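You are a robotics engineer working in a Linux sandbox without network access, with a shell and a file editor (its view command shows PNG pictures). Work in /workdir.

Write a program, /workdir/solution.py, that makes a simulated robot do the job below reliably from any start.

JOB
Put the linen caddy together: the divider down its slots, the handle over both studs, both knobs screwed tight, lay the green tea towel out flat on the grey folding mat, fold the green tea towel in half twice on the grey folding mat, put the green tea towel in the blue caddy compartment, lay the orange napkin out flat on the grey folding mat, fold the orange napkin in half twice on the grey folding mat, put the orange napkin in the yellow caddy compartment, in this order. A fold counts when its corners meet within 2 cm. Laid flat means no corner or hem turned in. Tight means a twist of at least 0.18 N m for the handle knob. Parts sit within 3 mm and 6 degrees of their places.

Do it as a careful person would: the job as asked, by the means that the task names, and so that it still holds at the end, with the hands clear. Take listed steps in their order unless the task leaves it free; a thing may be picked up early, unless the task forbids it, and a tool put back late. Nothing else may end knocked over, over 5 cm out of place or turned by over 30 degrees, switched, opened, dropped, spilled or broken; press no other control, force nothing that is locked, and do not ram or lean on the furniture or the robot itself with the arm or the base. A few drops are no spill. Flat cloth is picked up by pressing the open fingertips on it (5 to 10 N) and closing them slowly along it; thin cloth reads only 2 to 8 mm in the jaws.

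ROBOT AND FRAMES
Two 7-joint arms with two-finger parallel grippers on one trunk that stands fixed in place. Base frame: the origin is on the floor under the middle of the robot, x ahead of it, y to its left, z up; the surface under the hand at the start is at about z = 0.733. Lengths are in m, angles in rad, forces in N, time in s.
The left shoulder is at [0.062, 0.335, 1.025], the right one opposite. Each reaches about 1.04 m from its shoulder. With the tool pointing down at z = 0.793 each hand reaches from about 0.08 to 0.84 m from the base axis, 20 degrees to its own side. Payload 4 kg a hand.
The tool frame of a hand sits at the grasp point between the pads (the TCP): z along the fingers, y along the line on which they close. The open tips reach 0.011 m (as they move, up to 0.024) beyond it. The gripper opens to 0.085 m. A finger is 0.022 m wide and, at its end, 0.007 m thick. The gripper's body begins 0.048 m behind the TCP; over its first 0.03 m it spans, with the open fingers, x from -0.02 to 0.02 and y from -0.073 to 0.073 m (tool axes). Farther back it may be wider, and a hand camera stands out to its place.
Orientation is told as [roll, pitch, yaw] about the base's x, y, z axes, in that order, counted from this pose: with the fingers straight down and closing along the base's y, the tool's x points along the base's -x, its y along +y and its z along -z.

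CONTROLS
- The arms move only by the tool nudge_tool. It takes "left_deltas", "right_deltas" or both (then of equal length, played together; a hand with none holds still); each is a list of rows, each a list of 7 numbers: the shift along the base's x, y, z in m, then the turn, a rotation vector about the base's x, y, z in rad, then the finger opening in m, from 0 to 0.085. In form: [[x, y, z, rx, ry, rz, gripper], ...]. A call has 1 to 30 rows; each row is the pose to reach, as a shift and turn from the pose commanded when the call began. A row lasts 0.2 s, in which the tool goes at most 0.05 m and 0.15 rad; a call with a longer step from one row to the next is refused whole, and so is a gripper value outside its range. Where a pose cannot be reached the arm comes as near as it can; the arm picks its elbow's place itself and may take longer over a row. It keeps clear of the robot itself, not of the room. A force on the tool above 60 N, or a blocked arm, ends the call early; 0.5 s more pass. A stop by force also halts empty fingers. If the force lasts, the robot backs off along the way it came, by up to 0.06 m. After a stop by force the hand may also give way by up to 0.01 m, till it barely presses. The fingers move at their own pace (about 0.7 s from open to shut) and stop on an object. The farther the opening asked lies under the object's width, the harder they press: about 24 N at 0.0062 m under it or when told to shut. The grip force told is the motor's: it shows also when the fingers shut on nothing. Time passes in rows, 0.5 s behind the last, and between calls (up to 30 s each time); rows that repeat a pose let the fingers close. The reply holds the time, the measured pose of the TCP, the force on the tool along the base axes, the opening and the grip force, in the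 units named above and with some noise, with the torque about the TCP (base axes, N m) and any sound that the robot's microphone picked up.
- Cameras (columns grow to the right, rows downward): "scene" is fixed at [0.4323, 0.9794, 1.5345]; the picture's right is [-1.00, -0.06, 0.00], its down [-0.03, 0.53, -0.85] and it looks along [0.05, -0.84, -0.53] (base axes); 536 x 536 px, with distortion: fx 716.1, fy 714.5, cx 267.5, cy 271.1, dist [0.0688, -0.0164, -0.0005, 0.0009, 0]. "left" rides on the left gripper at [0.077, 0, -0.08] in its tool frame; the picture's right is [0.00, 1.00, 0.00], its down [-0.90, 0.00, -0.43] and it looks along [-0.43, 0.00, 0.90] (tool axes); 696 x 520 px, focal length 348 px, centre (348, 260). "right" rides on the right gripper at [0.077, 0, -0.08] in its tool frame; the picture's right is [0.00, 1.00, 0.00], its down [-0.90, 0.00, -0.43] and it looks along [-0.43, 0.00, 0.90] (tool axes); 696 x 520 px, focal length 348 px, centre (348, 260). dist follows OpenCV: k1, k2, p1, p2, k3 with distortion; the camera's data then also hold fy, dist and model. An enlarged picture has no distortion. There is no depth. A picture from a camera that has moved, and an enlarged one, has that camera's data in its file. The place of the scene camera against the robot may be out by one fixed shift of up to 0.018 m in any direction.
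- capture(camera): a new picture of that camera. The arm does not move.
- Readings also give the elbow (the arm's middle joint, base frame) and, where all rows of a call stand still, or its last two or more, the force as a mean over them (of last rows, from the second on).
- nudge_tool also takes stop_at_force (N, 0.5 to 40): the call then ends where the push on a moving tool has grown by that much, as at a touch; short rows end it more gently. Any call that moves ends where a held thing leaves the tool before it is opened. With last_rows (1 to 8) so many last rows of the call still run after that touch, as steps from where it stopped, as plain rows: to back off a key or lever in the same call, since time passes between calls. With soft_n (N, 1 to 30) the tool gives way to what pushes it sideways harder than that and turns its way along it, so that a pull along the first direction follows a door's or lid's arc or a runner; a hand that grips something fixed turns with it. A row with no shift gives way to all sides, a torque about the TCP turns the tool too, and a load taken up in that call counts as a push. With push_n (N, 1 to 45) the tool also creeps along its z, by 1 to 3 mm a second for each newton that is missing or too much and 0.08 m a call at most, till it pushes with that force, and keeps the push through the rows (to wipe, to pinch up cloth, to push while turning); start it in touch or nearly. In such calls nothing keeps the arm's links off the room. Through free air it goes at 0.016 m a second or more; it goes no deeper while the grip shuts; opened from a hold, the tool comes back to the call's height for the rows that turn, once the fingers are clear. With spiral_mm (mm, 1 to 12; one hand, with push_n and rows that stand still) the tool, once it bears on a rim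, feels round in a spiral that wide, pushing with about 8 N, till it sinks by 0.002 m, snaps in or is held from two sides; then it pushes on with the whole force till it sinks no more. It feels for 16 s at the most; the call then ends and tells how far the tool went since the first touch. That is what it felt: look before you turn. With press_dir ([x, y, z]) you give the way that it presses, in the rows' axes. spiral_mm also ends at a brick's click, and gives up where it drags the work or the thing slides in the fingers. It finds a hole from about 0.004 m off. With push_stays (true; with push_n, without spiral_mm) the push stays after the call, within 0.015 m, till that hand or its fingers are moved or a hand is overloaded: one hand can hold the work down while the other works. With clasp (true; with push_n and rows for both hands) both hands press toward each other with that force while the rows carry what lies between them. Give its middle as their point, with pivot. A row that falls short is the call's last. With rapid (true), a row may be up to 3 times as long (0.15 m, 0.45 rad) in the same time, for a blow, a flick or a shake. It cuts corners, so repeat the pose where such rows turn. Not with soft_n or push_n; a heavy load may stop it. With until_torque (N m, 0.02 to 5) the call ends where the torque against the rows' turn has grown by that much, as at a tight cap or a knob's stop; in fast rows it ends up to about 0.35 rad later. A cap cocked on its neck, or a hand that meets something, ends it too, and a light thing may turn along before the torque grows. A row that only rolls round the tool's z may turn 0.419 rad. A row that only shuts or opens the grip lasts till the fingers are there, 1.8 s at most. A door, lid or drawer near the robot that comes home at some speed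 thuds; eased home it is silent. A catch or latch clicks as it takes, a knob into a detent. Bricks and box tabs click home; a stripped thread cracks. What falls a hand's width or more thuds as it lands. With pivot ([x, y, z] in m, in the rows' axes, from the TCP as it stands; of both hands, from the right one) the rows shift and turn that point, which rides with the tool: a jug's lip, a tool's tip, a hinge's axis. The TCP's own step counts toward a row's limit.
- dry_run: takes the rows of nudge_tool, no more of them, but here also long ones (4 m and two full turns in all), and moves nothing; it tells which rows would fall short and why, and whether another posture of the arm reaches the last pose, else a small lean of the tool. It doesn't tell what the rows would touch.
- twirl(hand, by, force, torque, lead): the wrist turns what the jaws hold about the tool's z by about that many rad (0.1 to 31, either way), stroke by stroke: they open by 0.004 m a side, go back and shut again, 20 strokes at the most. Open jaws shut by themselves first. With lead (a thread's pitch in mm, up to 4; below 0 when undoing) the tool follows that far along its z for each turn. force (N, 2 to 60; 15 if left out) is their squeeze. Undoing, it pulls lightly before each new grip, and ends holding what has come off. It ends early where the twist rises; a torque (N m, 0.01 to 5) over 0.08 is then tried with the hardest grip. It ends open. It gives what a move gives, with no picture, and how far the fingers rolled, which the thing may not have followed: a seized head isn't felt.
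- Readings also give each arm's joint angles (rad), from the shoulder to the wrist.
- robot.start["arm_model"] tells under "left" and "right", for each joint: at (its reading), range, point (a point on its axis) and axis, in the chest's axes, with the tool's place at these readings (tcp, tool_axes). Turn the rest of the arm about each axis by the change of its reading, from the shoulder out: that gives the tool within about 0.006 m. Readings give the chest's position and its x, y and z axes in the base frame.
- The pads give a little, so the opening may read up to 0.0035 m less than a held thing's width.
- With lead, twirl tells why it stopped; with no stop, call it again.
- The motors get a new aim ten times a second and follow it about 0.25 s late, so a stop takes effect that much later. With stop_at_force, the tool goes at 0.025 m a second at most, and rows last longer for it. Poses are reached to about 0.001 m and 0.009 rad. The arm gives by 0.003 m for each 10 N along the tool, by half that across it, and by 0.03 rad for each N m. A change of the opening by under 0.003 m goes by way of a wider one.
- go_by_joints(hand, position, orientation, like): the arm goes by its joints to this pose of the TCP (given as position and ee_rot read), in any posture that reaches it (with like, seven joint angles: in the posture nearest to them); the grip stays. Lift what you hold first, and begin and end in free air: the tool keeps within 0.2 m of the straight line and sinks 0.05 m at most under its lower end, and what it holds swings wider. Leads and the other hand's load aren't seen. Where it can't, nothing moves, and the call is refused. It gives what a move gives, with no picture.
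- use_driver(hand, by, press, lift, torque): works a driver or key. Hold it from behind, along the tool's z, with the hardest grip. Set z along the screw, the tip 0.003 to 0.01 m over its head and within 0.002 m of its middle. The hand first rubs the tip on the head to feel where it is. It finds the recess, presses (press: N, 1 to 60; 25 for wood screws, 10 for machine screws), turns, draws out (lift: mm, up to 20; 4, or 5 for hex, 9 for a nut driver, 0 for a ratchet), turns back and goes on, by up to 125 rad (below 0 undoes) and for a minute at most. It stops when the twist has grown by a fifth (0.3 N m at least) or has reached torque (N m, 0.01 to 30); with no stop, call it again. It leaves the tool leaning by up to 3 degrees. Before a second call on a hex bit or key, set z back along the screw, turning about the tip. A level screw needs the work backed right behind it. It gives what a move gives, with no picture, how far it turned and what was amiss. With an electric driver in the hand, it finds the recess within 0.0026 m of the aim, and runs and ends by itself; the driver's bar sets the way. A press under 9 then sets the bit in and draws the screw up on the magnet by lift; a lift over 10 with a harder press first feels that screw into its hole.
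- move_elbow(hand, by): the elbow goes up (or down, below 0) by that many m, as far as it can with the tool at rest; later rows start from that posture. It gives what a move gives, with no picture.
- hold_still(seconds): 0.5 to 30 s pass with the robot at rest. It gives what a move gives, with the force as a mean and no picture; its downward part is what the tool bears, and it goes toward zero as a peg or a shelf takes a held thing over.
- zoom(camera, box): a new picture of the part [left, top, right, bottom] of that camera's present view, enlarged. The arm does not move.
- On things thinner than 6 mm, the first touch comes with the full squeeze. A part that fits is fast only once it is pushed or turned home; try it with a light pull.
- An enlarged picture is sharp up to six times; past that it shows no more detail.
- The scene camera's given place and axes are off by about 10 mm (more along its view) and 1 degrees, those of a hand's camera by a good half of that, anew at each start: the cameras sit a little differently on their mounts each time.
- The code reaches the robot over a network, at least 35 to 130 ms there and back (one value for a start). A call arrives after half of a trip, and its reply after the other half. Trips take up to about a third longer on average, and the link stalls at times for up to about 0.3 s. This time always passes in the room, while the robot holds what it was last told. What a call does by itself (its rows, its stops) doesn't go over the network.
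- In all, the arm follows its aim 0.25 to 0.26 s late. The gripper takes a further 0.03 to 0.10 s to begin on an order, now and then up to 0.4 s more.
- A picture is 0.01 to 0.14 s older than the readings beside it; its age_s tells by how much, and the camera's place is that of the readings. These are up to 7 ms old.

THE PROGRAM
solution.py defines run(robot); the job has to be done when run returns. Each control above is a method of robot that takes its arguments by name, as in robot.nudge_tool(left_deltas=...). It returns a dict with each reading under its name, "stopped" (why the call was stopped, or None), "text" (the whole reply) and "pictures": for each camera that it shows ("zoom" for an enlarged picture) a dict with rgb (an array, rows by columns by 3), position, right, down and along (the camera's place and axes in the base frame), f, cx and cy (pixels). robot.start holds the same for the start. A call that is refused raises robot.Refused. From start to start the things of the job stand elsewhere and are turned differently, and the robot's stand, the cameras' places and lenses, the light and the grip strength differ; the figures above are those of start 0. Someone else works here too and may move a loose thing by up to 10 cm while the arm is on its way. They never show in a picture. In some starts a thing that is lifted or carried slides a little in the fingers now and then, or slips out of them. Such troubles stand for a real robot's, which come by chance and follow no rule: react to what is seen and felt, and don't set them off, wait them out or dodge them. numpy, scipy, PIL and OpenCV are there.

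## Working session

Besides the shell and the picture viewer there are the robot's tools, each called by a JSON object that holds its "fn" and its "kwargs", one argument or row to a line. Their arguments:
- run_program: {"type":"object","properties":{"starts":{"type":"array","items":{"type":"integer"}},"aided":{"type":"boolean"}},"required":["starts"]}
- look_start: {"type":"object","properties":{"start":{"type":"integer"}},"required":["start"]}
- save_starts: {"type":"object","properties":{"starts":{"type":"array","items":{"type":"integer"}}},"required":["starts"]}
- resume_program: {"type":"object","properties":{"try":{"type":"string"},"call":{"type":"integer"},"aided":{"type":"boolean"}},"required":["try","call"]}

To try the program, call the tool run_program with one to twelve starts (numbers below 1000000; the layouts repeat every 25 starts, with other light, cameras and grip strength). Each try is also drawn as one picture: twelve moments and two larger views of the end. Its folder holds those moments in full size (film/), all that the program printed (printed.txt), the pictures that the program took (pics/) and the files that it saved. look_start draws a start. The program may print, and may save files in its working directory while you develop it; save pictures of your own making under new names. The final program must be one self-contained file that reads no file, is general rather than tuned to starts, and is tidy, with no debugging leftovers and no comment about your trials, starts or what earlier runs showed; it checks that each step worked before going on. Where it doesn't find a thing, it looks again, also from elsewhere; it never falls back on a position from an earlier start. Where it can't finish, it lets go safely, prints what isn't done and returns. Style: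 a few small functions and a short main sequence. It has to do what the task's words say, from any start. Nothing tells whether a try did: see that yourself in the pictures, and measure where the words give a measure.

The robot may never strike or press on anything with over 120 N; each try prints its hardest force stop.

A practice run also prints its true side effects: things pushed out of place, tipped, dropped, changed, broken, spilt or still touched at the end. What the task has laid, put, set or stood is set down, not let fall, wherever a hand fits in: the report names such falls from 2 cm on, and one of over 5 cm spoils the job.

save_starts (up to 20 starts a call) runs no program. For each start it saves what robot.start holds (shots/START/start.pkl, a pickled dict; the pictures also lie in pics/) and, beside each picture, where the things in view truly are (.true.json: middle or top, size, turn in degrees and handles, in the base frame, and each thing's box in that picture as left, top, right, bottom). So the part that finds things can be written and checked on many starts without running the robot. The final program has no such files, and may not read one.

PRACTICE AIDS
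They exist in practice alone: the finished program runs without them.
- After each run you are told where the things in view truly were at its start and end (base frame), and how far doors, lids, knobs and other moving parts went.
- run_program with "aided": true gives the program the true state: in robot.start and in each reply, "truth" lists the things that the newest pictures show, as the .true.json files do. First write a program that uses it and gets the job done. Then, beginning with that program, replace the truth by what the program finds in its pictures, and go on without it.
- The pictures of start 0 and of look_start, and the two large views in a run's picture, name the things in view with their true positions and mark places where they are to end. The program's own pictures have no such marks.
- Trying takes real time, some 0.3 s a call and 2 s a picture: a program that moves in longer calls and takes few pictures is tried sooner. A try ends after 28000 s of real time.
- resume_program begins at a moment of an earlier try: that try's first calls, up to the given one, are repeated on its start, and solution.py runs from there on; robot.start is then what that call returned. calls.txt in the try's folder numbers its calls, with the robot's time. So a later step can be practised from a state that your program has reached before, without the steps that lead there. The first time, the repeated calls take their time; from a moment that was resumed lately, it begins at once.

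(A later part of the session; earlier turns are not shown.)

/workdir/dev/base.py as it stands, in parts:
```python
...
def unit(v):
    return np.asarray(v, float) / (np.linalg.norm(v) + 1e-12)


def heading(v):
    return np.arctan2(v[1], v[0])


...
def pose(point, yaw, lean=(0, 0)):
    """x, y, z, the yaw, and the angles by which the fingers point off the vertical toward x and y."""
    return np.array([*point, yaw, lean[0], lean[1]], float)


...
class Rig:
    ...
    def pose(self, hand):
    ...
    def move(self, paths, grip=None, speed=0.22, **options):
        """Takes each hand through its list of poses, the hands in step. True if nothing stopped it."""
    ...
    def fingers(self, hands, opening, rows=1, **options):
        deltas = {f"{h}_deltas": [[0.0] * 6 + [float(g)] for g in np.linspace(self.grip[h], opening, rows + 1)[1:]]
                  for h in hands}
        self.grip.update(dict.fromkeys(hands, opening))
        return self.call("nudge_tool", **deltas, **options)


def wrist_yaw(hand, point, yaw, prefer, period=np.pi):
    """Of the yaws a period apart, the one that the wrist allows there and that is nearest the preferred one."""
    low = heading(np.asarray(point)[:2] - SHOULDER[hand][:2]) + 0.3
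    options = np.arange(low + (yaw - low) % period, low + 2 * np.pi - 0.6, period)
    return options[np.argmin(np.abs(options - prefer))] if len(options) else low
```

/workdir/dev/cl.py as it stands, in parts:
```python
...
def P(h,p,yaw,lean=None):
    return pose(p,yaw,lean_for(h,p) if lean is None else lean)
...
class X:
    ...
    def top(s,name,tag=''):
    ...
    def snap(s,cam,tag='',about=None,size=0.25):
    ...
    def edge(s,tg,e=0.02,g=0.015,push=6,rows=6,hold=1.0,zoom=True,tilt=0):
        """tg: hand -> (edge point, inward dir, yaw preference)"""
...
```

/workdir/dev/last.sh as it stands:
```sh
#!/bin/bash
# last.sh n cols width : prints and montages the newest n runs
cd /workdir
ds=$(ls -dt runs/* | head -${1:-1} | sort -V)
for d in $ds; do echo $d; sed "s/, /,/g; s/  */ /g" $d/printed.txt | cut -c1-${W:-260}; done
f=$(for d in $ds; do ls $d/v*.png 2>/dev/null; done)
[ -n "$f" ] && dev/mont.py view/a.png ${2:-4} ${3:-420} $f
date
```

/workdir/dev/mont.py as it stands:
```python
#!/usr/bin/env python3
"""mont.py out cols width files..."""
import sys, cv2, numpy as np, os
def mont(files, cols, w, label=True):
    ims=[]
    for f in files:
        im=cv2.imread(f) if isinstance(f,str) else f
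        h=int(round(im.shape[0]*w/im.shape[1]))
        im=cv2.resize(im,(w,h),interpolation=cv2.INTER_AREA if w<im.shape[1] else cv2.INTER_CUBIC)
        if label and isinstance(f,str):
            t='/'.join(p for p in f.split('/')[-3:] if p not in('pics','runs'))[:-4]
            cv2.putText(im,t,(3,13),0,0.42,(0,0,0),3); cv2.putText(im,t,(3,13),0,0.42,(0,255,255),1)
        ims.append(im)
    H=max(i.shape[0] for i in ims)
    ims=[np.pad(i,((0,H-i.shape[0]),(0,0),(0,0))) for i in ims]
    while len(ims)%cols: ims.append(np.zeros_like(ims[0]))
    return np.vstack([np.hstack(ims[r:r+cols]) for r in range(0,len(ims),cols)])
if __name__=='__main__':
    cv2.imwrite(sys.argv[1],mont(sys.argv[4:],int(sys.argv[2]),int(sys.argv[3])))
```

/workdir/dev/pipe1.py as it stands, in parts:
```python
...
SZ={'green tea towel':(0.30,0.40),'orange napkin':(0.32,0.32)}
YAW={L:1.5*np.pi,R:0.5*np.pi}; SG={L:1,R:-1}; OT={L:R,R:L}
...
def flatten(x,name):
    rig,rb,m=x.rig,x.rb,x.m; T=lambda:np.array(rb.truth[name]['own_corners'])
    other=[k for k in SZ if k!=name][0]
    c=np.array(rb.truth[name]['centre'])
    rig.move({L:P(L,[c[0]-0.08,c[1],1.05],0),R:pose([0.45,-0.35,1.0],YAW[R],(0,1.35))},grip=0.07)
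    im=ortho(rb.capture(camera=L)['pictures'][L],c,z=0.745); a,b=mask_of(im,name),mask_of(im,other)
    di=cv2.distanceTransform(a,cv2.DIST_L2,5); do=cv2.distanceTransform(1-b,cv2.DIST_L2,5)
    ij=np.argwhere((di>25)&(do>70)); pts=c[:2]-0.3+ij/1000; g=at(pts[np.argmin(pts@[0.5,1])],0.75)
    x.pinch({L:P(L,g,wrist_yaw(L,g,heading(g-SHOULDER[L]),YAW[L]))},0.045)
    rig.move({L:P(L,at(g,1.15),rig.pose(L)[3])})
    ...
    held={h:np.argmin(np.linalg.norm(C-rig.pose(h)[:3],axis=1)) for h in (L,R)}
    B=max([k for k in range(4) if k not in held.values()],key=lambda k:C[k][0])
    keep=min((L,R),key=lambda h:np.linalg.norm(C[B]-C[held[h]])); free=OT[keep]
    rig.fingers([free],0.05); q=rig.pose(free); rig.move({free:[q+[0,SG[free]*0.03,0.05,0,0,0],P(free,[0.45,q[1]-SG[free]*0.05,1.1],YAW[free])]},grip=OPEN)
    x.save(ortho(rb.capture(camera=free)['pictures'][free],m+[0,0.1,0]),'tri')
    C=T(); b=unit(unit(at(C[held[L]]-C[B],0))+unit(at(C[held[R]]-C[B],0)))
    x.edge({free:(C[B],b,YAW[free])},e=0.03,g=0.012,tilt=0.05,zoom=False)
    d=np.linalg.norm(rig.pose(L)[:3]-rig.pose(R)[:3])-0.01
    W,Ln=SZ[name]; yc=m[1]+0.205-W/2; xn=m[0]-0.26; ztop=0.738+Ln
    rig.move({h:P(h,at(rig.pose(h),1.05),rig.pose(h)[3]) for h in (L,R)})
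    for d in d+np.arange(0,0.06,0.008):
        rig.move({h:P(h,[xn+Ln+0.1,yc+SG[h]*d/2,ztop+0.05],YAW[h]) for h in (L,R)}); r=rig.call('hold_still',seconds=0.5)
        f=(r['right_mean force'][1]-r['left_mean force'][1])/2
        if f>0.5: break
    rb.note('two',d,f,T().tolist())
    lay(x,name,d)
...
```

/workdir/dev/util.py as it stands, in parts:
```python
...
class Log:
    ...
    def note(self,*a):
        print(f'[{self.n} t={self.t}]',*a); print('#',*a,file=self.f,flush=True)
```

```bash
cd /workdir; sed -n 95,106p runs/016_start4/calls.txt | cut -c1-150; cat runs/016_start4/printed.txt | cut -c1-300; ls runs/016_start4
```

```text
95 164.1 s hold_still
96 169.3 s nudge_tool
97 171.5 s nudge_tool
98 172.6 s nudge_tool
99 179.2 s nudge_tool
100 180.1 s nudge_tool
101 185.4 s nudge_tool
102 185.5 s capture
103 192.1 s nudge_tool
104 194.9 s nudge_tool
105 200.1 s nudge_tool
106 202.5 s nudge_tool
[40 t=77.8] assembled green tea towel
[45 t=88.9] pinch left 0.0024 [ 0.4093  0.0036  0.7589  2.386  -0.0006 -0.0036] [-0.6  1.4  7.4]
[49 t=98.1] hang [[-0.024, -0.086, -0.369], [0.023, -0.03, -0.285], [0.017, 0.047, -0.06], [-0.024, -0.01, -0.236]]
[52 t=102.5] took 0.0009 [-0.011   0.0186  0.0112]
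[58 t=111.7] hang [[-0.007, 0.016, -0.013], [0.074, 0.005, -0.21], [0.076, 0.044, -0.455], [0.002, -0.056, -0.361]]
[61 t=116.0] took 0.001 [ 0.0008 -0.0546 -0.01  ]
[75 t=130.7] diag 0.4508454945987594 0.5008454945987594 0.5 [[0.589, -0.296, 1.041], [0.608, -0.194, 0.845], [0.622, 0.177, 1.018], [0.596, 0.017, 0.841]]
[76 t=135.6] tri [[0.319, -0.3, 0.753], [0.539, -0.188, 0.734], [0.355, 0.169, 0.733], [0.528, 0.023, 0.734]]
[82 t=147.1] pinch left 0.002 [ 0.5107 -0.1795  0.7583  4.4002 -0.0441  0.0163] [ 1.2 -0.8  5.5]
[95 t=164.1] two 0.25996512779115016 0.54 [[0.786, -0.247, 1.168], [0.802, -0.007, 1.173], [0.809, 0.002, 0.781], [0.793, -0.287, 0.803]]
[102 t=185.4]  [[0.259, -0.262, 0.757], [0.297, 0.0, 0.744], [0.697, -0.029, 0.735], [0.65, -0.321, 0.734]] 0.98 0.757 {}
[106 t=202.5] pinch left 0.0016 [ 0.6682 -0.0468  0.7584  5.3089 -0.0363 -0.0391] [1.1 1.3 6.2]
[108 t=210.0] pinch right 0.0019 [ 0.6343 -0.2972  0.758   0.6211 -0.0215  0.0387] [ 1.1 -0.3  5.3]
[110 t=216.2] two 0.2645331265398661 [-0.18, 0.24, -0.37] [[0.783, -0.279, 0.766], [0.799, -0.015, 0.764], [0.801, -0.009, 1.152], [0.801, -0.26, 1.144]]
[117 t=235.8]  [[0.673, -0.274, 0.734], [0.667, 0.009, 0.744], [0.299, -0.004, 0.75], [0.304, -0.264, 0.743]] 0.94 0.75 {}
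214.28019452095032                                                                                                                                                                                                                                                                                          
calls.txt
film
film.png
log.txt
pics
printed.txt
solution.py
v00_right.png
v01_right.png
v02_left.png
v03_left.png
v04_tri.png
v05_top.png
v06_top.png
```

View /workdir/start0/pics/000_scene.png

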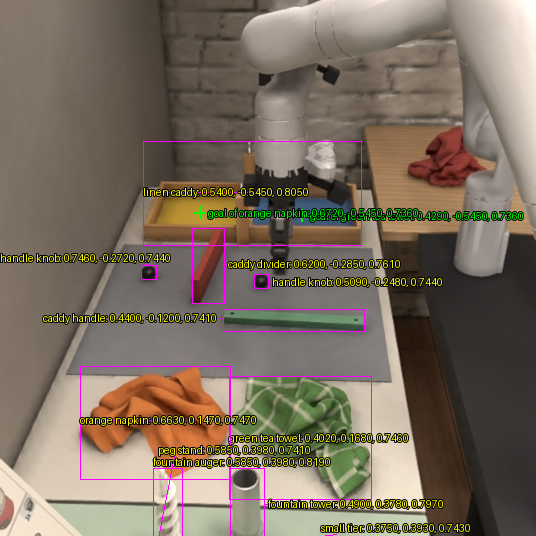

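```bash
cd /workdir; cat > dev/fold1.py <<'E'
from pipe1 import *
def TC(x,name): return np.array(x.rb.truth[name]['own_corners'])
def sort4(C):
    o=np.argsort(C[:,0]); n=C[o[:2]]; f=C[o[2:]]
    n=n[np.argsort(n[:,1])]; f=f[np.argsort(f[:,1])]
    return {R:n[0],L:n[1]},{R:f[0],L:f[1]}
def fold1(x,name,iron=True,back=False):
    rig,rb=x.rig,x.rb
    N,F=sort4(TC(x,name)); W,Ln=(0.293,0.395) if name[0]=='g' else (0.295,0.295)
    t=unit(at(F[L]-F[R],0)); u=-np.cross(UP,t)
    Nn={h:F[h]-u*Ln for h in (L,R)}
    rb.note('nominal near',Nn,N)
    if back: Nn,F,u=F,Nn,-u
    b={h:unit(u-SG[h]*t) for h in (L,R)}; b2={h:unit(-u-SG[h]*t) for h in (L,R)}
    x.edge({h:(Nn[h],b[h],YAW[h]) for h in (L,R)},e=0.03,g=0.012,tilt=0.05)
    paths={}
    for h in (L,R):
        a=rig.pose(h); e=F[h]+b2[h]*0.03; D=np.linalg.norm((e-a[:3])[:2]); y=wrist_yaw(h,e,heading(b2[h])+np.pi/2,YAW[h])
        paths[h]=[P(h,at(a[:2]+(e[:2]-a[:2])*s,0.764+v*D),a[3]+(y-a[3])*min(1,s*1.2)) for s,v in ((0.05,0.1),(0.3,0.3),(0.5,0.3),(0.9,0.04),(1,0))]
    rig.move(paths,speed=0.12)
    x.snap('scene','held',about=(F[L]+F[R])/2,size=0.25); rb.note('held',TC(x,name).tolist())
    rig.fingers([L,R],0.04)
    rig.move({h:rig.pose(h)+[0,0,0.05,0,0,0] for h in (L,R)})
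    x.snap(L); x.snap(R)
    return x.top(name,'f1')
E
cat > solution.py <<'E'
import sys; sys.path.insert(0,'/workdir/dev')
from fold1 import *; from util import *
def run(robot):
    rb=Log(robot); rig=Rig(rb); rb.capture(camera='scene'); x=X(rig,rb,rb.truth['grey folding mat']['top'])
    name='green tea towel'
    fold1(x,name)
    print(time.time()-rb.t0,' '*3000)
E
python - <<'E'
import json
for s in range(25):
    t={k['name']:k for k in json.load(open(f'/workdir/shots/{s}/pics/000_scene.true.json'))} if isinstance(json.load(open(f'/workdir/shots/{s}/pics/000_scene.true.json')),list) else None
    if t is None:
        j=json.load(open(f'/workdir/shots/{s}/pics/000_scene.true.json')); t={k['name']:k for k in j[[k for k in j if isinstance(j[k],list)][0]]}
    print(s,t['grey folding mat']['top'][:2],end='; ')
E
```

```text
0 [0.55, -0.185]; 1 [0.65, -0.185]; 2 [0.55, -0.185]; 3 [0.55, -0.185]; 4 [0.55, -0.185]; 5 [0.55, -0.185]; 6 [0.65, -0.185]; 7 [0.5, -0.185]; 8 [0.55, -0.185]; 9 [0.55, -0.285]; 10 [0.5, -0.185]; 11 [0.5, -0.285]; 12 [0.5, -0.185]; 13 [0.6, -0.185]; 14 [0.6, -0.185]; 15 [0.5, -0.235]; 16 [0.55, -0.185]; 17 [0.55, -0.185]; 18 [0.55, -0.235]; 19 [0.55, -0.285]; 20 [0.5, -0.235]; 21 [0.55, -0.185]; 22 [0.55, -0.185]; 23 [0.55, -0.185]; 24 [0.55, -0.235]; 
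```

{"fn": "resume_program", "kwargs": {
  "try": "016_start4",
  "call": 102,
  "aided": true
}}

```text
start 4: the program ran to its end; ended at 228 s after 19 calls; force stops 0; side effects: none; picture: runs/017_start4/film.png
truly, at the start (base frame, m): caddy divider middle [0.607, -0.256, 0.761], turned 86.0 degrees; caddy handle middle [0.525, -0.199, 0.741], turned -83.0 degrees; handle knob middle [0.325, -0.331, 0.744], turned -94.0 degrees; handle knob middle [0.415, -0.331, 0.744], turned 4.0 degrees; green tea towel middle [0.407, 0.102, 0.747], its own corners [[0.407, 0.204, 0.731], [0.355, 0.132, 0.732], [0.487, -0.01, 0.734], [0.545, 0.071, 0.732]], 29% lying open; grey folding mat top [0.55, -0.185, 0.733], turned -90.0 degrees; blue caddy compartment top [0.429, -0.545, 0.736], turned -90.0 degrees; orange napkin middle [0.68, 0.177, 0.747], its own corners [[0.723, 0.195, 0.731], [0.762, 0.117, 0.742], [0.734, 0.135, 0.746], [0.599, 0.295, 0.731]], 30% lying open; yellow caddy compartment top [0.672, -0.545, 0.736], turned -90.0 degrees; fountain tower middle [0.49, 0.378, 0.797], turned -90.0 degrees; linen caddy middle [0.54, -0.545, 0.805], turned -90.0 degrees; fountain auger middle [0.585, 0.398, 0.819], turned -90.0 degrees; peg stand middle [0.585, 0.398, 0.741], turned -90.0 degrees; small tier middle [0.375, 0.393, 0.743], turned -90.0 degrees
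truly, at the end (base frame, m): caddy divider middle [0.56, -0.544, 0.764], turned 90.0 degrees; caddy handle middle [0.56, -0.546, 0.858], turned -90.0 degrees; handle knob middle [0.56, -0.662, 0.883], turned 86.0 degrees; handle knob middle [0.559, -0.428, 0.883], turned -169.0 degrees; green tea towel middle [0.567, -0.138, 0.737], its own corners [[0.429, -0.117, 0.757], [0.69, -0.069, 0.735], [0.745, -0.05, 0.735], [0.644, -0.326, 0.734]], 58% lying open; grey folding mat top [0.55, -0.185, 0.733], turned -90.0 degrees; blue caddy compartment top [0.428, -0.545, 0.736], turned -90.0 degrees; orange napkin middle [0.68, 0.177, 0.747], its own corners [[0.723, 0.195, 0.731], [0.762, 0.117, 0.742], [0.734, 0.135, 0.746], [0.599, 0.295, 0.731]], 30% lying open; yellow caddy compartment top [0.671, -0.545, 0.736], turned -90.0 degrees; fountain tower middle [0.49, 0.378, 0.797], turned -90.0 degrees; small tier middle [0.375, 0.393, 0.743], turned -90.0 degrees; fountain auger middle [0.585, 0.398, 0.819], turned -90.0 degrees; peg stand middle [0.585, 0.398, 0.741], turned -90.0 degrees; medium tier middle [0.475, 0.483, 0.743], turned -90.0 degrees; fountain crown middle [0.35, 0.498, 0.742], turned -90.0 degrees
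```

```bash
cd /workdir; dev/last.sh 1 3 420
```

```text
runs/017_start4
[1 t=0] nominal near {'left': array([0.307 ,0.0338,0.735 ]),'right': array([ 0.26 ,-0.2582, 0.734 ])} {'right': array([ 0.259,-0.262, 0.757]),'left': array([0.297,0. ,0.744])}
[4 t=198.4] pinch left 0.0012 [ 0.3238 0.0067 0.7583 3.7664 0.0282 -0.0511] [-1. 0.4 7.2]
[7 t=207.3] pinch right 0.0 [ 0.2875 -0.2414 0.81 2.1918 0.0325 0.0319] [ 0.1 -0.2 0.5]
[11 t=211.8] held [[0.432,-0.114,0.756],[0.692,-0.058,0.736],[0.75,-0.051,0.736],[0.644,-0.326,0.734]]
[19 t=227.8] f1 [[0.429,-0.117,0.757],[0.69,-0.069,0.735],[0.745,-0.05,0.735],[0.644,-0.326,0.734]] 0.58 0.763 {}
34.530585050582886 
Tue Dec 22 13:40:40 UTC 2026
```

View /workdir/view/a.png

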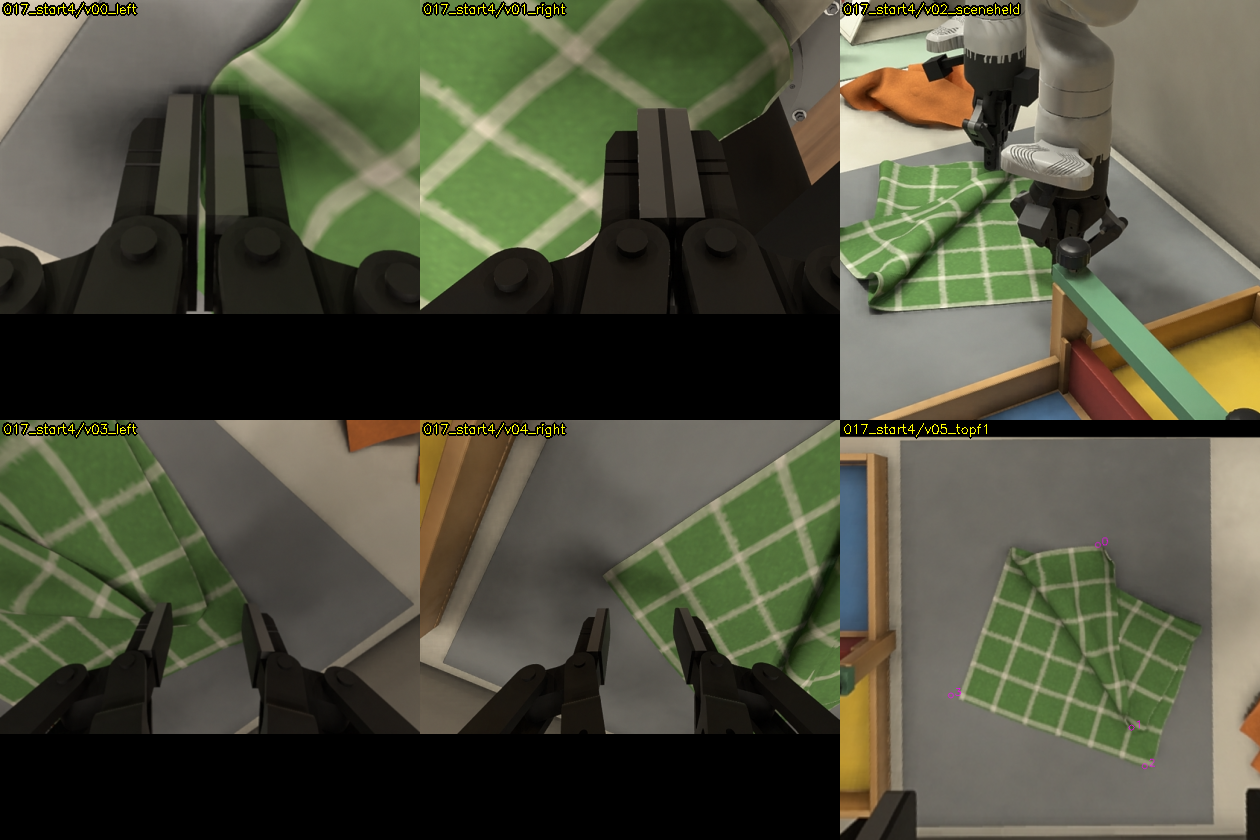

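```bash
cd /workdir; sed -n 1,12p runs/017_start4/log.txt | cut -c1-420
```

```text
1 t=0 (0.5s) capture {'camera': 'scene'}
# nominal near {'left': array([0.307 , 0.0338, 0.735 ]), 'right': array([ 0.26  , -0.2582,  0.734 ])} {'right': array([ 0.259, -0.262,  0.757]), 'left': array([0.297, 0.   , 0.744])}
2 t=192.7 (2.6s) nudge_tool {'left_deltas': 30,'right_deltas': 30} | L p[0.3144,0.0263,0.817] r[0.049,0.002,-2.518] F[0.0,-0.5,-0.4] M[0.0,0.03,-0.01] o0.0421 g0.0 q7=-0.796 | R p[0.267,-0.2541,0.8572] r[-0.05,0.002,2.19] F[-0.4,0.8,-0.3] M[-0.02,0.02,-0.04] o0.0424 g0.0 q7=-0.97 {'right hand out of reach,approached as far as the arm can': 'row 29 (row 29: joint 4 at its end (1 is at the shoulder); short by 0.04 m an
3 t=196.0 (1.5s) nudge_tool {'left_deltas': 2,'stop_at_force': 3} | L p[0.3116,0.0239,0.7564] r[0.047,0.0,-2.518] F[-0.3,0.1,0.6] M[0.06,0.03,0.03] o0.0421 g0.3 q7=-0.665 STOP:stopped in row 2 (left hand): the force on the tool changed by as much as was asked; the commanded pose now lies on the row's line,as far along as the tool got {'stopped in row 2 (left hand)': "the force on the tool changed by as much as was as
4 t=198.4 (2.4s) nudge_tool {'push_n': 6,'left_deltas': 9} | L p[0.3238,0.0067,0.7583] r[0.058,-0.007,-2.517] F[-1.0,0.4,7.2] M[-0.03,0.09,0.0] o0.0012 g45.5 q7=-0.696
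# pinch left 0.0012 [ 0.3238  0.0067  0.7583  3.7664  0.0282 -0.0511] [-1.   0.4  7.2]
5 t=198.4 (0.7s) zoom {'camera': 'left','box': [248,240,448,440]}
6 t=204.9 (6.9s) nudge_tool {'right_deltas': 3,'stop_at_force': 3} | R p[0.2709,-0.2537,0.8188] r[-0.04,-0.002,2.192] F[0.8,-0.2,0.0] M[0.02,-0.03,-0.01] o0.0424 g0.0 q7=-2.759 {'right hand out of reach,approached as far as the arm can': 'row 2 (row 2: joint 4 at its end (1 is at the shoulder); short by 0.04 m and 0.0 rad)'}
7 t=207.3 (2.9s) nudge_tool {'push_n': 6,'right_deltas': 9} | R p[0.2875,-0.2414,0.81] r[-0.045,-0.007,2.192] F[0.1,-0.2,0.5] M[0.01,0.01,-0.01] o0.0 g35.6 q7=-2.759
# pinch right 0.0 [ 0.2875 -0.2414  0.81    2.1918  0.0325  0.0319] [ 0.1 -0.2  0.5]
8 t=207.3 (1.0s) zoom {'camera': 'right','box': [248,240,448,440]}
9 t=211.8 (6.1s) nudge_tool {'left_deltas': 19,'right_deltas': 19} | L p[0.6732,-0.0453,0.7605] r[-0.007,0.007,-0.942] F[0.5,0.0,3.2] M[-0.12,-0.03,-0.07] o0.0012 g44.6 q7=-2.566 | R p[0.6318,-0.2985,0.7636] r[0.003,0.011,0.632] F[-0.2,0.0,-1.1] M[0.0,-0.01,-0.03] o0.0 g36.3 q7=-2.826
```

```bash
cd /workdir
sed -i 's/xn=m\[0\]-0.26/xn=max(0.33,m[0]-0.26)/' dev/pipe1.py
cat > solution.py <<'E'
import sys; sys.path.insert(0,'/workdir/dev')
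from fold1 import *; from util import *
def run(robot):
    rb=Log(robot); rig=Rig(rb); rb.capture(camera='scene'); x=X(rig,rb,rb.truth['grey folding mat']['top'])
    name='green tea towel'
    d=0.255; W,Ln=SZ[name]; m=x.m; yc=m[1]+0.205-W/2; xn=0.33; ztop=0.738+Ln
    path=[[xn+Ln+0.06,ztop+0.005,0],[xn+Ln-0.04,ztop-0.06,0],[xn+0.13,0.83,0.5],[xn+0.065,0.78,1],[xn+0.02,0.763,1]]
    rig.move({h:[P(h,[a+(0.02 if h==R else 0),yc+SG[h]*d/2,b],YAW[h]-SG[h]*c*0.785) for a,b,c in path] for h in (L,R)},speed=0.15)
    rig.fingers([L,R],0.06,rows=1)
    rig.move({h:rig.pose(h)+[0,0,0.05,0,0,0] for h in (L,R)})
    x.top(name)
    fold1(x,name)
    print(time.time()-rb.t0,' '*3000)
E
```

```text
(no output)
```

{"fn": "resume_program", "kwargs": {
  "try": "016_start4",
  "call": 95,
  "aided": true
}}

```text
start 4: the program ran to its end; ended at 219 s after 26 calls; force stops 0; side effects: none; picture: runs/018_start4/film.png
truly, at the start (base frame, m): caddy divider middle [0.607, -0.256, 0.761], turned 86.0 degrees; caddy handle middle [0.525, -0.199, 0.741], turned -83.0 degrees; handle knob middle [0.325, -0.331, 0.744], turned -94.0 degrees; handle knob middle [0.415, -0.331, 0.744], turned 4.0 degrees; green tea towel middle [0.407, 0.102, 0.747], its own corners [[0.407, 0.204, 0.731], [0.355, 0.132, 0.732], [0.487, -0.01, 0.734], [0.545, 0.071, 0.732]], 29% lying open; grey folding mat top [0.55, -0.185, 0.733], turned -90.0 degrees; blue caddy compartment top [0.429, -0.545, 0.736], turned -90.0 degrees; orange napkin middle [0.68, 0.177, 0.747], its own corners [[0.723, 0.195, 0.731], [0.762, 0.117, 0.742], [0.734, 0.135, 0.746], [0.599, 0.295, 0.731]], 30% lying open; yellow caddy compartment top [0.672, -0.545, 0.736], turned -90.0 degrees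; fountain tower middle [0.49, 0.378, 0.797], turned -90.0 degrees; linen caddy middle [0.54, -0.545, 0.805], turned -90.0 degrees; fountain auger middle [0.585, 0.398, 0.819], turned -90.0 degrees; peg stand middle [0.585, 0.398, 0.741], turned -90.0 degrees; small tier middle [0.375, 0.393, 0.743], turned -90.0 degrees
truly, at the end (base frame, m): caddy divider middle [0.56, -0.544, 0.764], turned 90.0 degrees; caddy handle middle [0.56, -0.546, 0.858], turned -90.0 degrees; handle knob middle [0.56, -0.662, 0.883], turned 86.0 degrees; handle knob middle [0.559, -0.428, 0.883], turned -169.0 degrees; green tea towel middle [0.649, -0.157, 0.735], its own corners [[0.72, -0.314, 0.734], [0.746, -0.035, 0.736], [0.761, -0.004, 0.735], [0.751, -0.3, 0.734]], 52% lying open; grey folding mat top [0.55, -0.185, 0.733], turned -90.0 degrees; blue caddy compartment top [0.428, -0.545, 0.736], turned -90.0 degrees; orange napkin middle [0.68, 0.177, 0.747], its own corners [[0.723, 0.195, 0.731], [0.762, 0.117, 0.742], [0.734, 0.135, 0.746], [0.599, 0.295, 0.731]], 30% lying open; yellow caddy compartment top [0.671, -0.545, 0.736], turned -90.0 degrees; fountain tower middle [0.49, 0.378, 0.797], turned -90.0 degrees; small tier middle [0.375, 0.393, 0.743], turned -90.0 degrees; fountain auger middle [0.585, 0.398, 0.819], turned -90.0 degrees; peg stand middle [0.585, 0.398, 0.741], turned -90.0 degrees; medium tier middle [0.475, 0.483, 0.743], turned -90.0 degrees; fountain crown middle [0.35, 0.498, 0.742], turned -90.0 degrees
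```

```bash
cd /workdir; dev/last.sh 1 4 420
```

```text
runs/018_start4
[8 t=184.3] [[0.329,-0.262,0.759],[0.342,0.001,0.744],[0.744,-0.007,0.735],[0.715,-0.301,0.734]] 0.98 0.759 {}
[8 t=184.3] nominal near {'left': array([0.3509,0.0318,0.735 ]),'right': array([ 0.3219,-0.2622, 0.734 ])} {'right': array([ 0.329,-0.262, 0.759]),'left': array([0.342,0.001,0.744])}
[11 t=195.1] pinch left 0.0011 [ 0.3693 0.0067 0.7584 3.8253 0.0271 -0.0411] [-0.8 1.2 7.1]
[14 t=199.1] pinch right 0.0019 [ 0.3429 -0.2427 0.7582 2.255 0.0395 0.0322] [-0.6 -1.2 8.4]
[18 t=203.6] held [[0.695,-0.281,0.766],[0.743,-0.034,0.741],[0.761,-0.004,0.735],[0.752,-0.3,0.734]]
[26 t=219.1] f1 [[0.72,-0.314,0.734],[0.746,-0.035,0.736],[0.761,-0.004,0.735],[0.751,-0.3,0.734]] 0.52 0.749 {}
44.58155059814453 
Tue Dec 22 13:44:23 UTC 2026
```

View /workdir/view/a.png

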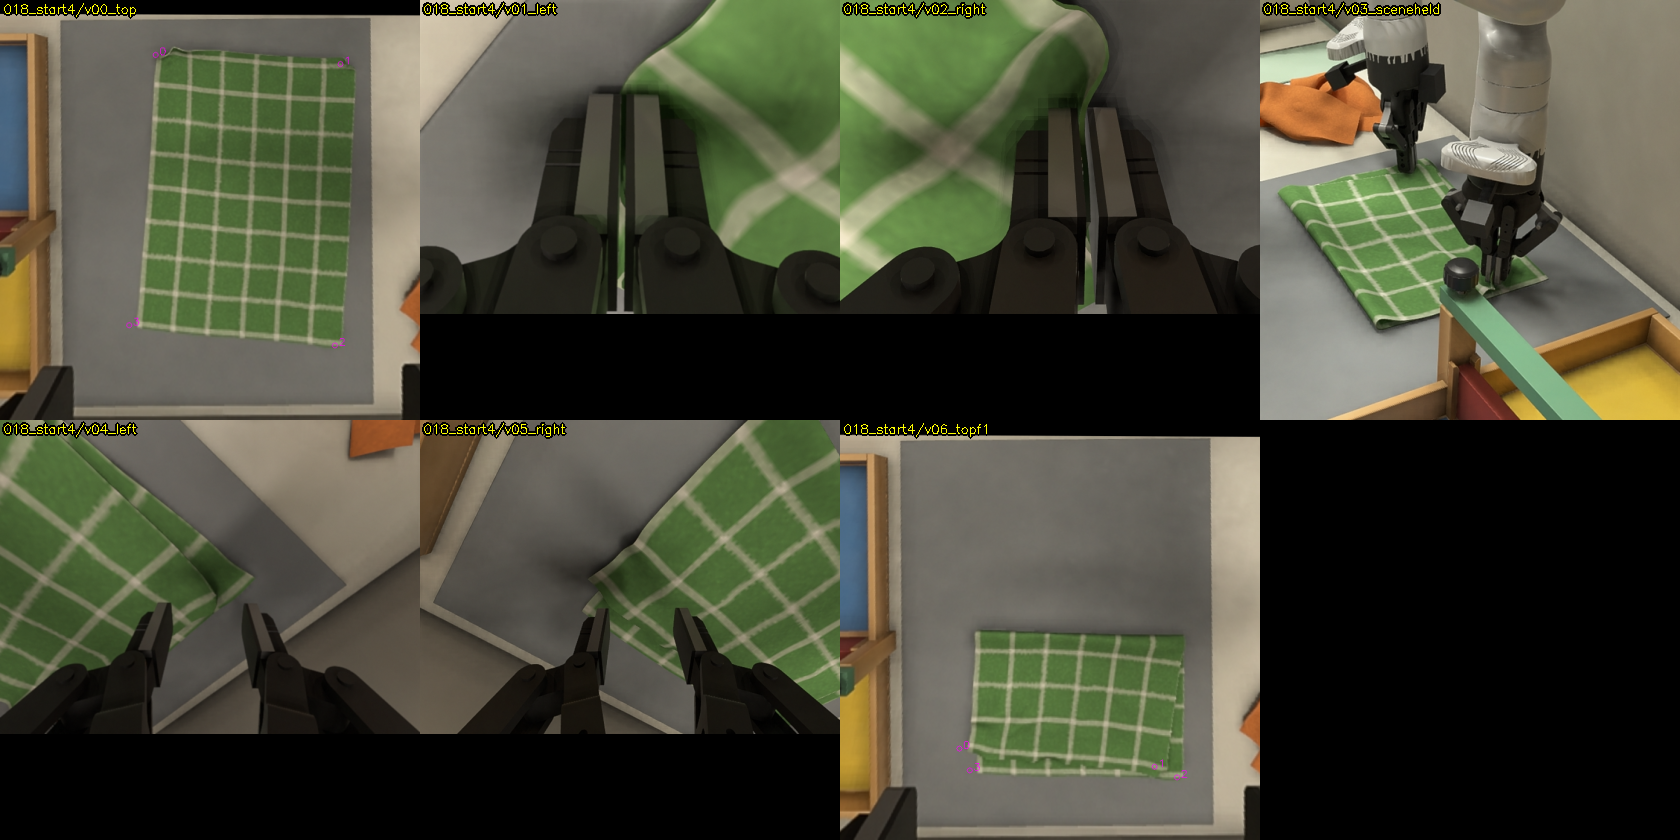

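```bash
cd /workdir; cat > dev/fold1.py <<'E'
from pipe1 import *
def TC(x,name): return np.array(x.rb.truth[name]['own_corners'])
def sort4(C):
    o=np.argsort(C[:,0]); n=o[:2]; f=o[2:]
    n=n[np.argsort(C[n,1])]; f=f[np.argsort(C[f,1])]
    return {R:n[0],L:n[1]},{R:f[0],L:f[1]}
def fold1(x,name,H=0.42):
    rig,rb=x.rig,x.rb
    C=TC(x,name); iN,iF=sort4(C); N={h:C[iN[h]] for h in iN}; F={h:C[iF[h]] for h in iN}
    t=unit(at(F[L]-F[R],0)); u=-np.cross(UP,t)
    b={h:unit(u-SG[h]*t) for h in (L,R)}; b2={h:unit(-u-SG[h]*t) for h in (L,R)}
    x.edge({h:(N[h]-b[h]*max(0,N[h][2]-0.745),b[h],YAW[h]) for h in (L,R)},e=0.03,g=0.012,tilt=0.05,zoom=False)
    paths={}; Y={}
    for h in (L,R):
        a=rig.pose(h); e=F[h]+b2[h]*0.03; D=np.linalg.norm((e-a[:3])[:2]); y=Y[h]=wrist_yaw(h,e,heading(b2[h])+np.pi/2,YAW[h])
        paths[h]=[P(h,at(a[:2]+(e[:2]-a[:2])*s,0.764+v*D),a[3]+(y-a[3])*min(1,s*1.25)) for s,v in ((0.05,0.1),(H,H),(0.5,H),(0.82,0.1))]
    rig.move(paths,speed=0.12)
    x.snap(L); x.snap(R); C=TC(x,name); rb.note('mid',C.tolist())
    rig.move({h:[P(h,at(C[iF[h]]+b2[h]*0.03-u*s,z),Y[h]) for s,z in((0.03,0.775),(0,0.766))] for h in (L,R)},speed=0.08)
    x.snap(L); C=TC(x,name); rb.note('held',C.tolist())
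    rig.fingers([L,R],0.04)
    rig.move({h:rig.pose(h)+[0,0,0.05,0,0,0] for h in (L,R)})
    return x.top(name,'f1')
def fold2_one(x,name,frac=0.42,e=0.04,H=0.35,h=R,src=L):
    rig,rb=x.rig,x.rb
    C=TC(x,name); o=np.argsort(C[:,1]); i={R:o[:2],L:o[2:]}; A=C[i[src]].mean(0); B=C[i[OT[src]]].mean(0)
    d=unit(at(B-A,0)); n=np.cross(UP,d); n=n*-np.sign(n[0]); w=SZ[name][1]/2
    p=A+n*w*frac
    x.edge({h:(p,d,np.pi)},e=e,g=0.015,tilt=0.04)
    a=rig.pose(h); q=B+n*w*frac-d*e; D=np.linalg.norm((q-a[:3])[:2])
    rig.move({h:[P(h,at(a[:2]+(q[:2]-a[:2])*s,0.766+v*D),a[3]) for s,v in ((0.05,0.1),(H,H),(0.5,H))]},speed=0.12)
    x.snap('scene',about=q,size=0.25); rb.note('top',TC(x,name).tolist())
    rig.move({h:[P(h,at(a[:2]+(q[:2]-a[:2])*s,0.766+v*D),a[3]) for s,v in ((0.8,0.12),)]},speed=0.12)
    x.snap('scene',about=q,size=0.25); C=TC(x,name); rb.note('mid',C.tolist()); q=C[i[OT[src]]].mean(0)+n*w*frac-d*e
    rig.move({h:[P(h,at(q-d*s,z),a[3]) for s,z in((0.025,0.777),(0,0.769))]},speed=0.08)
    x.snap('scene',about=q,size=0.25)
    rig.fingers([h],0.05)
    rig.move({h:rig.pose(h)+[0,0,0.05,0,0,0]})
    x.top(name,'f2'); x.snap('scene',about=q,size=0.2)
E
cat > solution.py <<'E'
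import sys; sys.path.insert(0,'/workdir/dev')
from fold1 import *; from util import *
def run(robot):
    rb=Log(robot); rig=Rig(rb); rb.capture(camera='scene'); x=X(rig,rb,rb.truth['grey folding mat']['top'])
    name='green tea towel'
    fold1(x,name); fold2_one(x,name)
    print(time.time()-rb.t0,' '*3000)
E
```

```text
(no output)
```

{"fn": "resume_program", "kwargs": {
  "try": "018_start4",
  "call": 103,
  "aided": true
}}

```text
start 4: the program ran to its end; ended at 244 s after 36 calls; force stops 0; side effects: none; picture: runs/019_start4/film.png
truly, at the start (base frame, m): caddy divider middle [0.607, -0.256, 0.761], turned 86.0 degrees; caddy handle middle [0.525, -0.199, 0.741], turned -83.0 degrees; handle knob middle [0.325, -0.331, 0.744], turned -94.0 degrees; handle knob middle [0.415, -0.331, 0.744], turned 4.0 degrees; green tea towel middle [0.407, 0.102, 0.747], its own corners [[0.407, 0.204, 0.731], [0.355, 0.132, 0.732], [0.487, -0.01, 0.734], [0.545, 0.071, 0.732]], 29% lying open; grey folding mat top [0.55, -0.185, 0.733], turned -90.0 degrees; blue caddy compartment top [0.429, -0.545, 0.736], turned -90.0 degrees; orange napkin middle [0.68, 0.177, 0.747], its own corners [[0.723, 0.195, 0.731], [0.762, 0.117, 0.742], [0.734, 0.135, 0.746], [0.599, 0.295, 0.731]], 30% lying open; yellow caddy compartment top [0.672, -0.545, 0.736], turned -90.0 degrees; fountain tower middle [0.49, 0.378, 0.797], turned -90.0 degrees; linen caddy middle [0.54, -0.545, 0.805], turned -90.0 degrees; fountain auger middle [0.585, 0.398, 0.819], turned -90.0 degrees; peg stand middle [0.585, 0.398, 0.741], turned -90.0 degrees; small tier middle [0.375, 0.393, 0.743], turned -90.0 degrees
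truly, at the end (base frame, m): caddy divider middle [0.56, -0.544, 0.764], turned 90.0 degrees; caddy handle middle [0.56, -0.546, 0.858], turned -90.0 degrees; handle knob middle [0.56, -0.662, 0.883], turned 86.0 degrees; handle knob middle [0.559, -0.428, 0.883], turned -169.0 degrees; green tea towel middle [0.639, -0.222, 0.738], its own corners [[0.702, -0.318, 0.735], [0.703, -0.291, 0.746], [0.735, -0.302, 0.758], [0.693, -0.325, 0.734]], 27% lying open; grey folding mat top [0.55, -0.185, 0.733], turned -90.0 degrees; blue caddy compartment top [0.428, -0.545, 0.736], turned -90.0 degrees; orange napkin middle [0.68, 0.177, 0.747], its own corners [[0.723, 0.195, 0.731], [0.762, 0.117, 0.742], [0.734, 0.135, 0.746], [0.599, 0.295, 0.731]], 30% lying open; yellow caddy compartment top [0.671, -0.545, 0.736], turned -90.0 degrees; fountain tower middle [0.49, 0.378, 0.797], turned -90.0 degrees; small tier middle [0.375, 0.393, 0.743], turned -90.0 degrees; fountain auger middle [0.585, 0.398, 0.819], turned -90.0 degrees; peg stand middle [0.585, 0.398, 0.741], turned -90.0 degrees; medium tier middle [0.475, 0.483, 0.743], turned -90.0 degrees; fountain crown middle [0.35, 0.498, 0.742], turned -90.0 degrees
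```

```bash
cd /workdir; dev/last.sh 1 4 420
```

```text
runs/019_start4
[4 t=195.3] pinch left 0.0026 [ 0.3611 -0.0242 0.7581 3.8312 0.0341 -0.0445] [-1.4 1.4 7.1]
[6 t=199.8] pinch right 0.0013 [ 0.3397 -0.2517 0.7582 2.2581 0.041 0.0272] [-1.2 -0.5 7.3]
[9 t=204.2] mid [[0.632,-0.271,0.801],[0.656,-0.026,0.783],[0.757,-0.013,0.735],[0.693,-0.301,0.734]]
[11 t=206.2] held [[0.675,-0.276,0.774],[0.735,-0.035,0.751],[0.807,-0.027,0.735],[0.704,-0.304,0.734]]
[17 t=221.9] f1 [[0.714,-0.294,0.735],[0.751,-0.033,0.755],[0.807,-0.027,0.735],[0.705,-0.303,0.734]] 0.51 0.755 {}
[20 t=231.8] pinch right 0.0037 [ 0.6889 -0.0453 0.7597 2.8869 -0.0045 -0.0371] [0.1 1.5 7.5]
[24 t=233.6] top [[0.713,-0.297,0.735],[0.734,-0.126,0.801],[0.71,-0.097,0.757],[0.704,-0.306,0.734]]
[27 t=234.9] mid [[0.713,-0.298,0.735],[0.726,-0.186,0.775],[0.717,-0.142,0.757],[0.704,-0.306,0.734]]
[34 t=244.0] f2 [[0.702,-0.318,0.735],[0.703,-0.291,0.746],[0.735,-0.302,0.758],[0.693,-0.325,0.734]] 0.27 0.759 {}
68.06881475448608 
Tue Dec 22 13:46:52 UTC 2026
```

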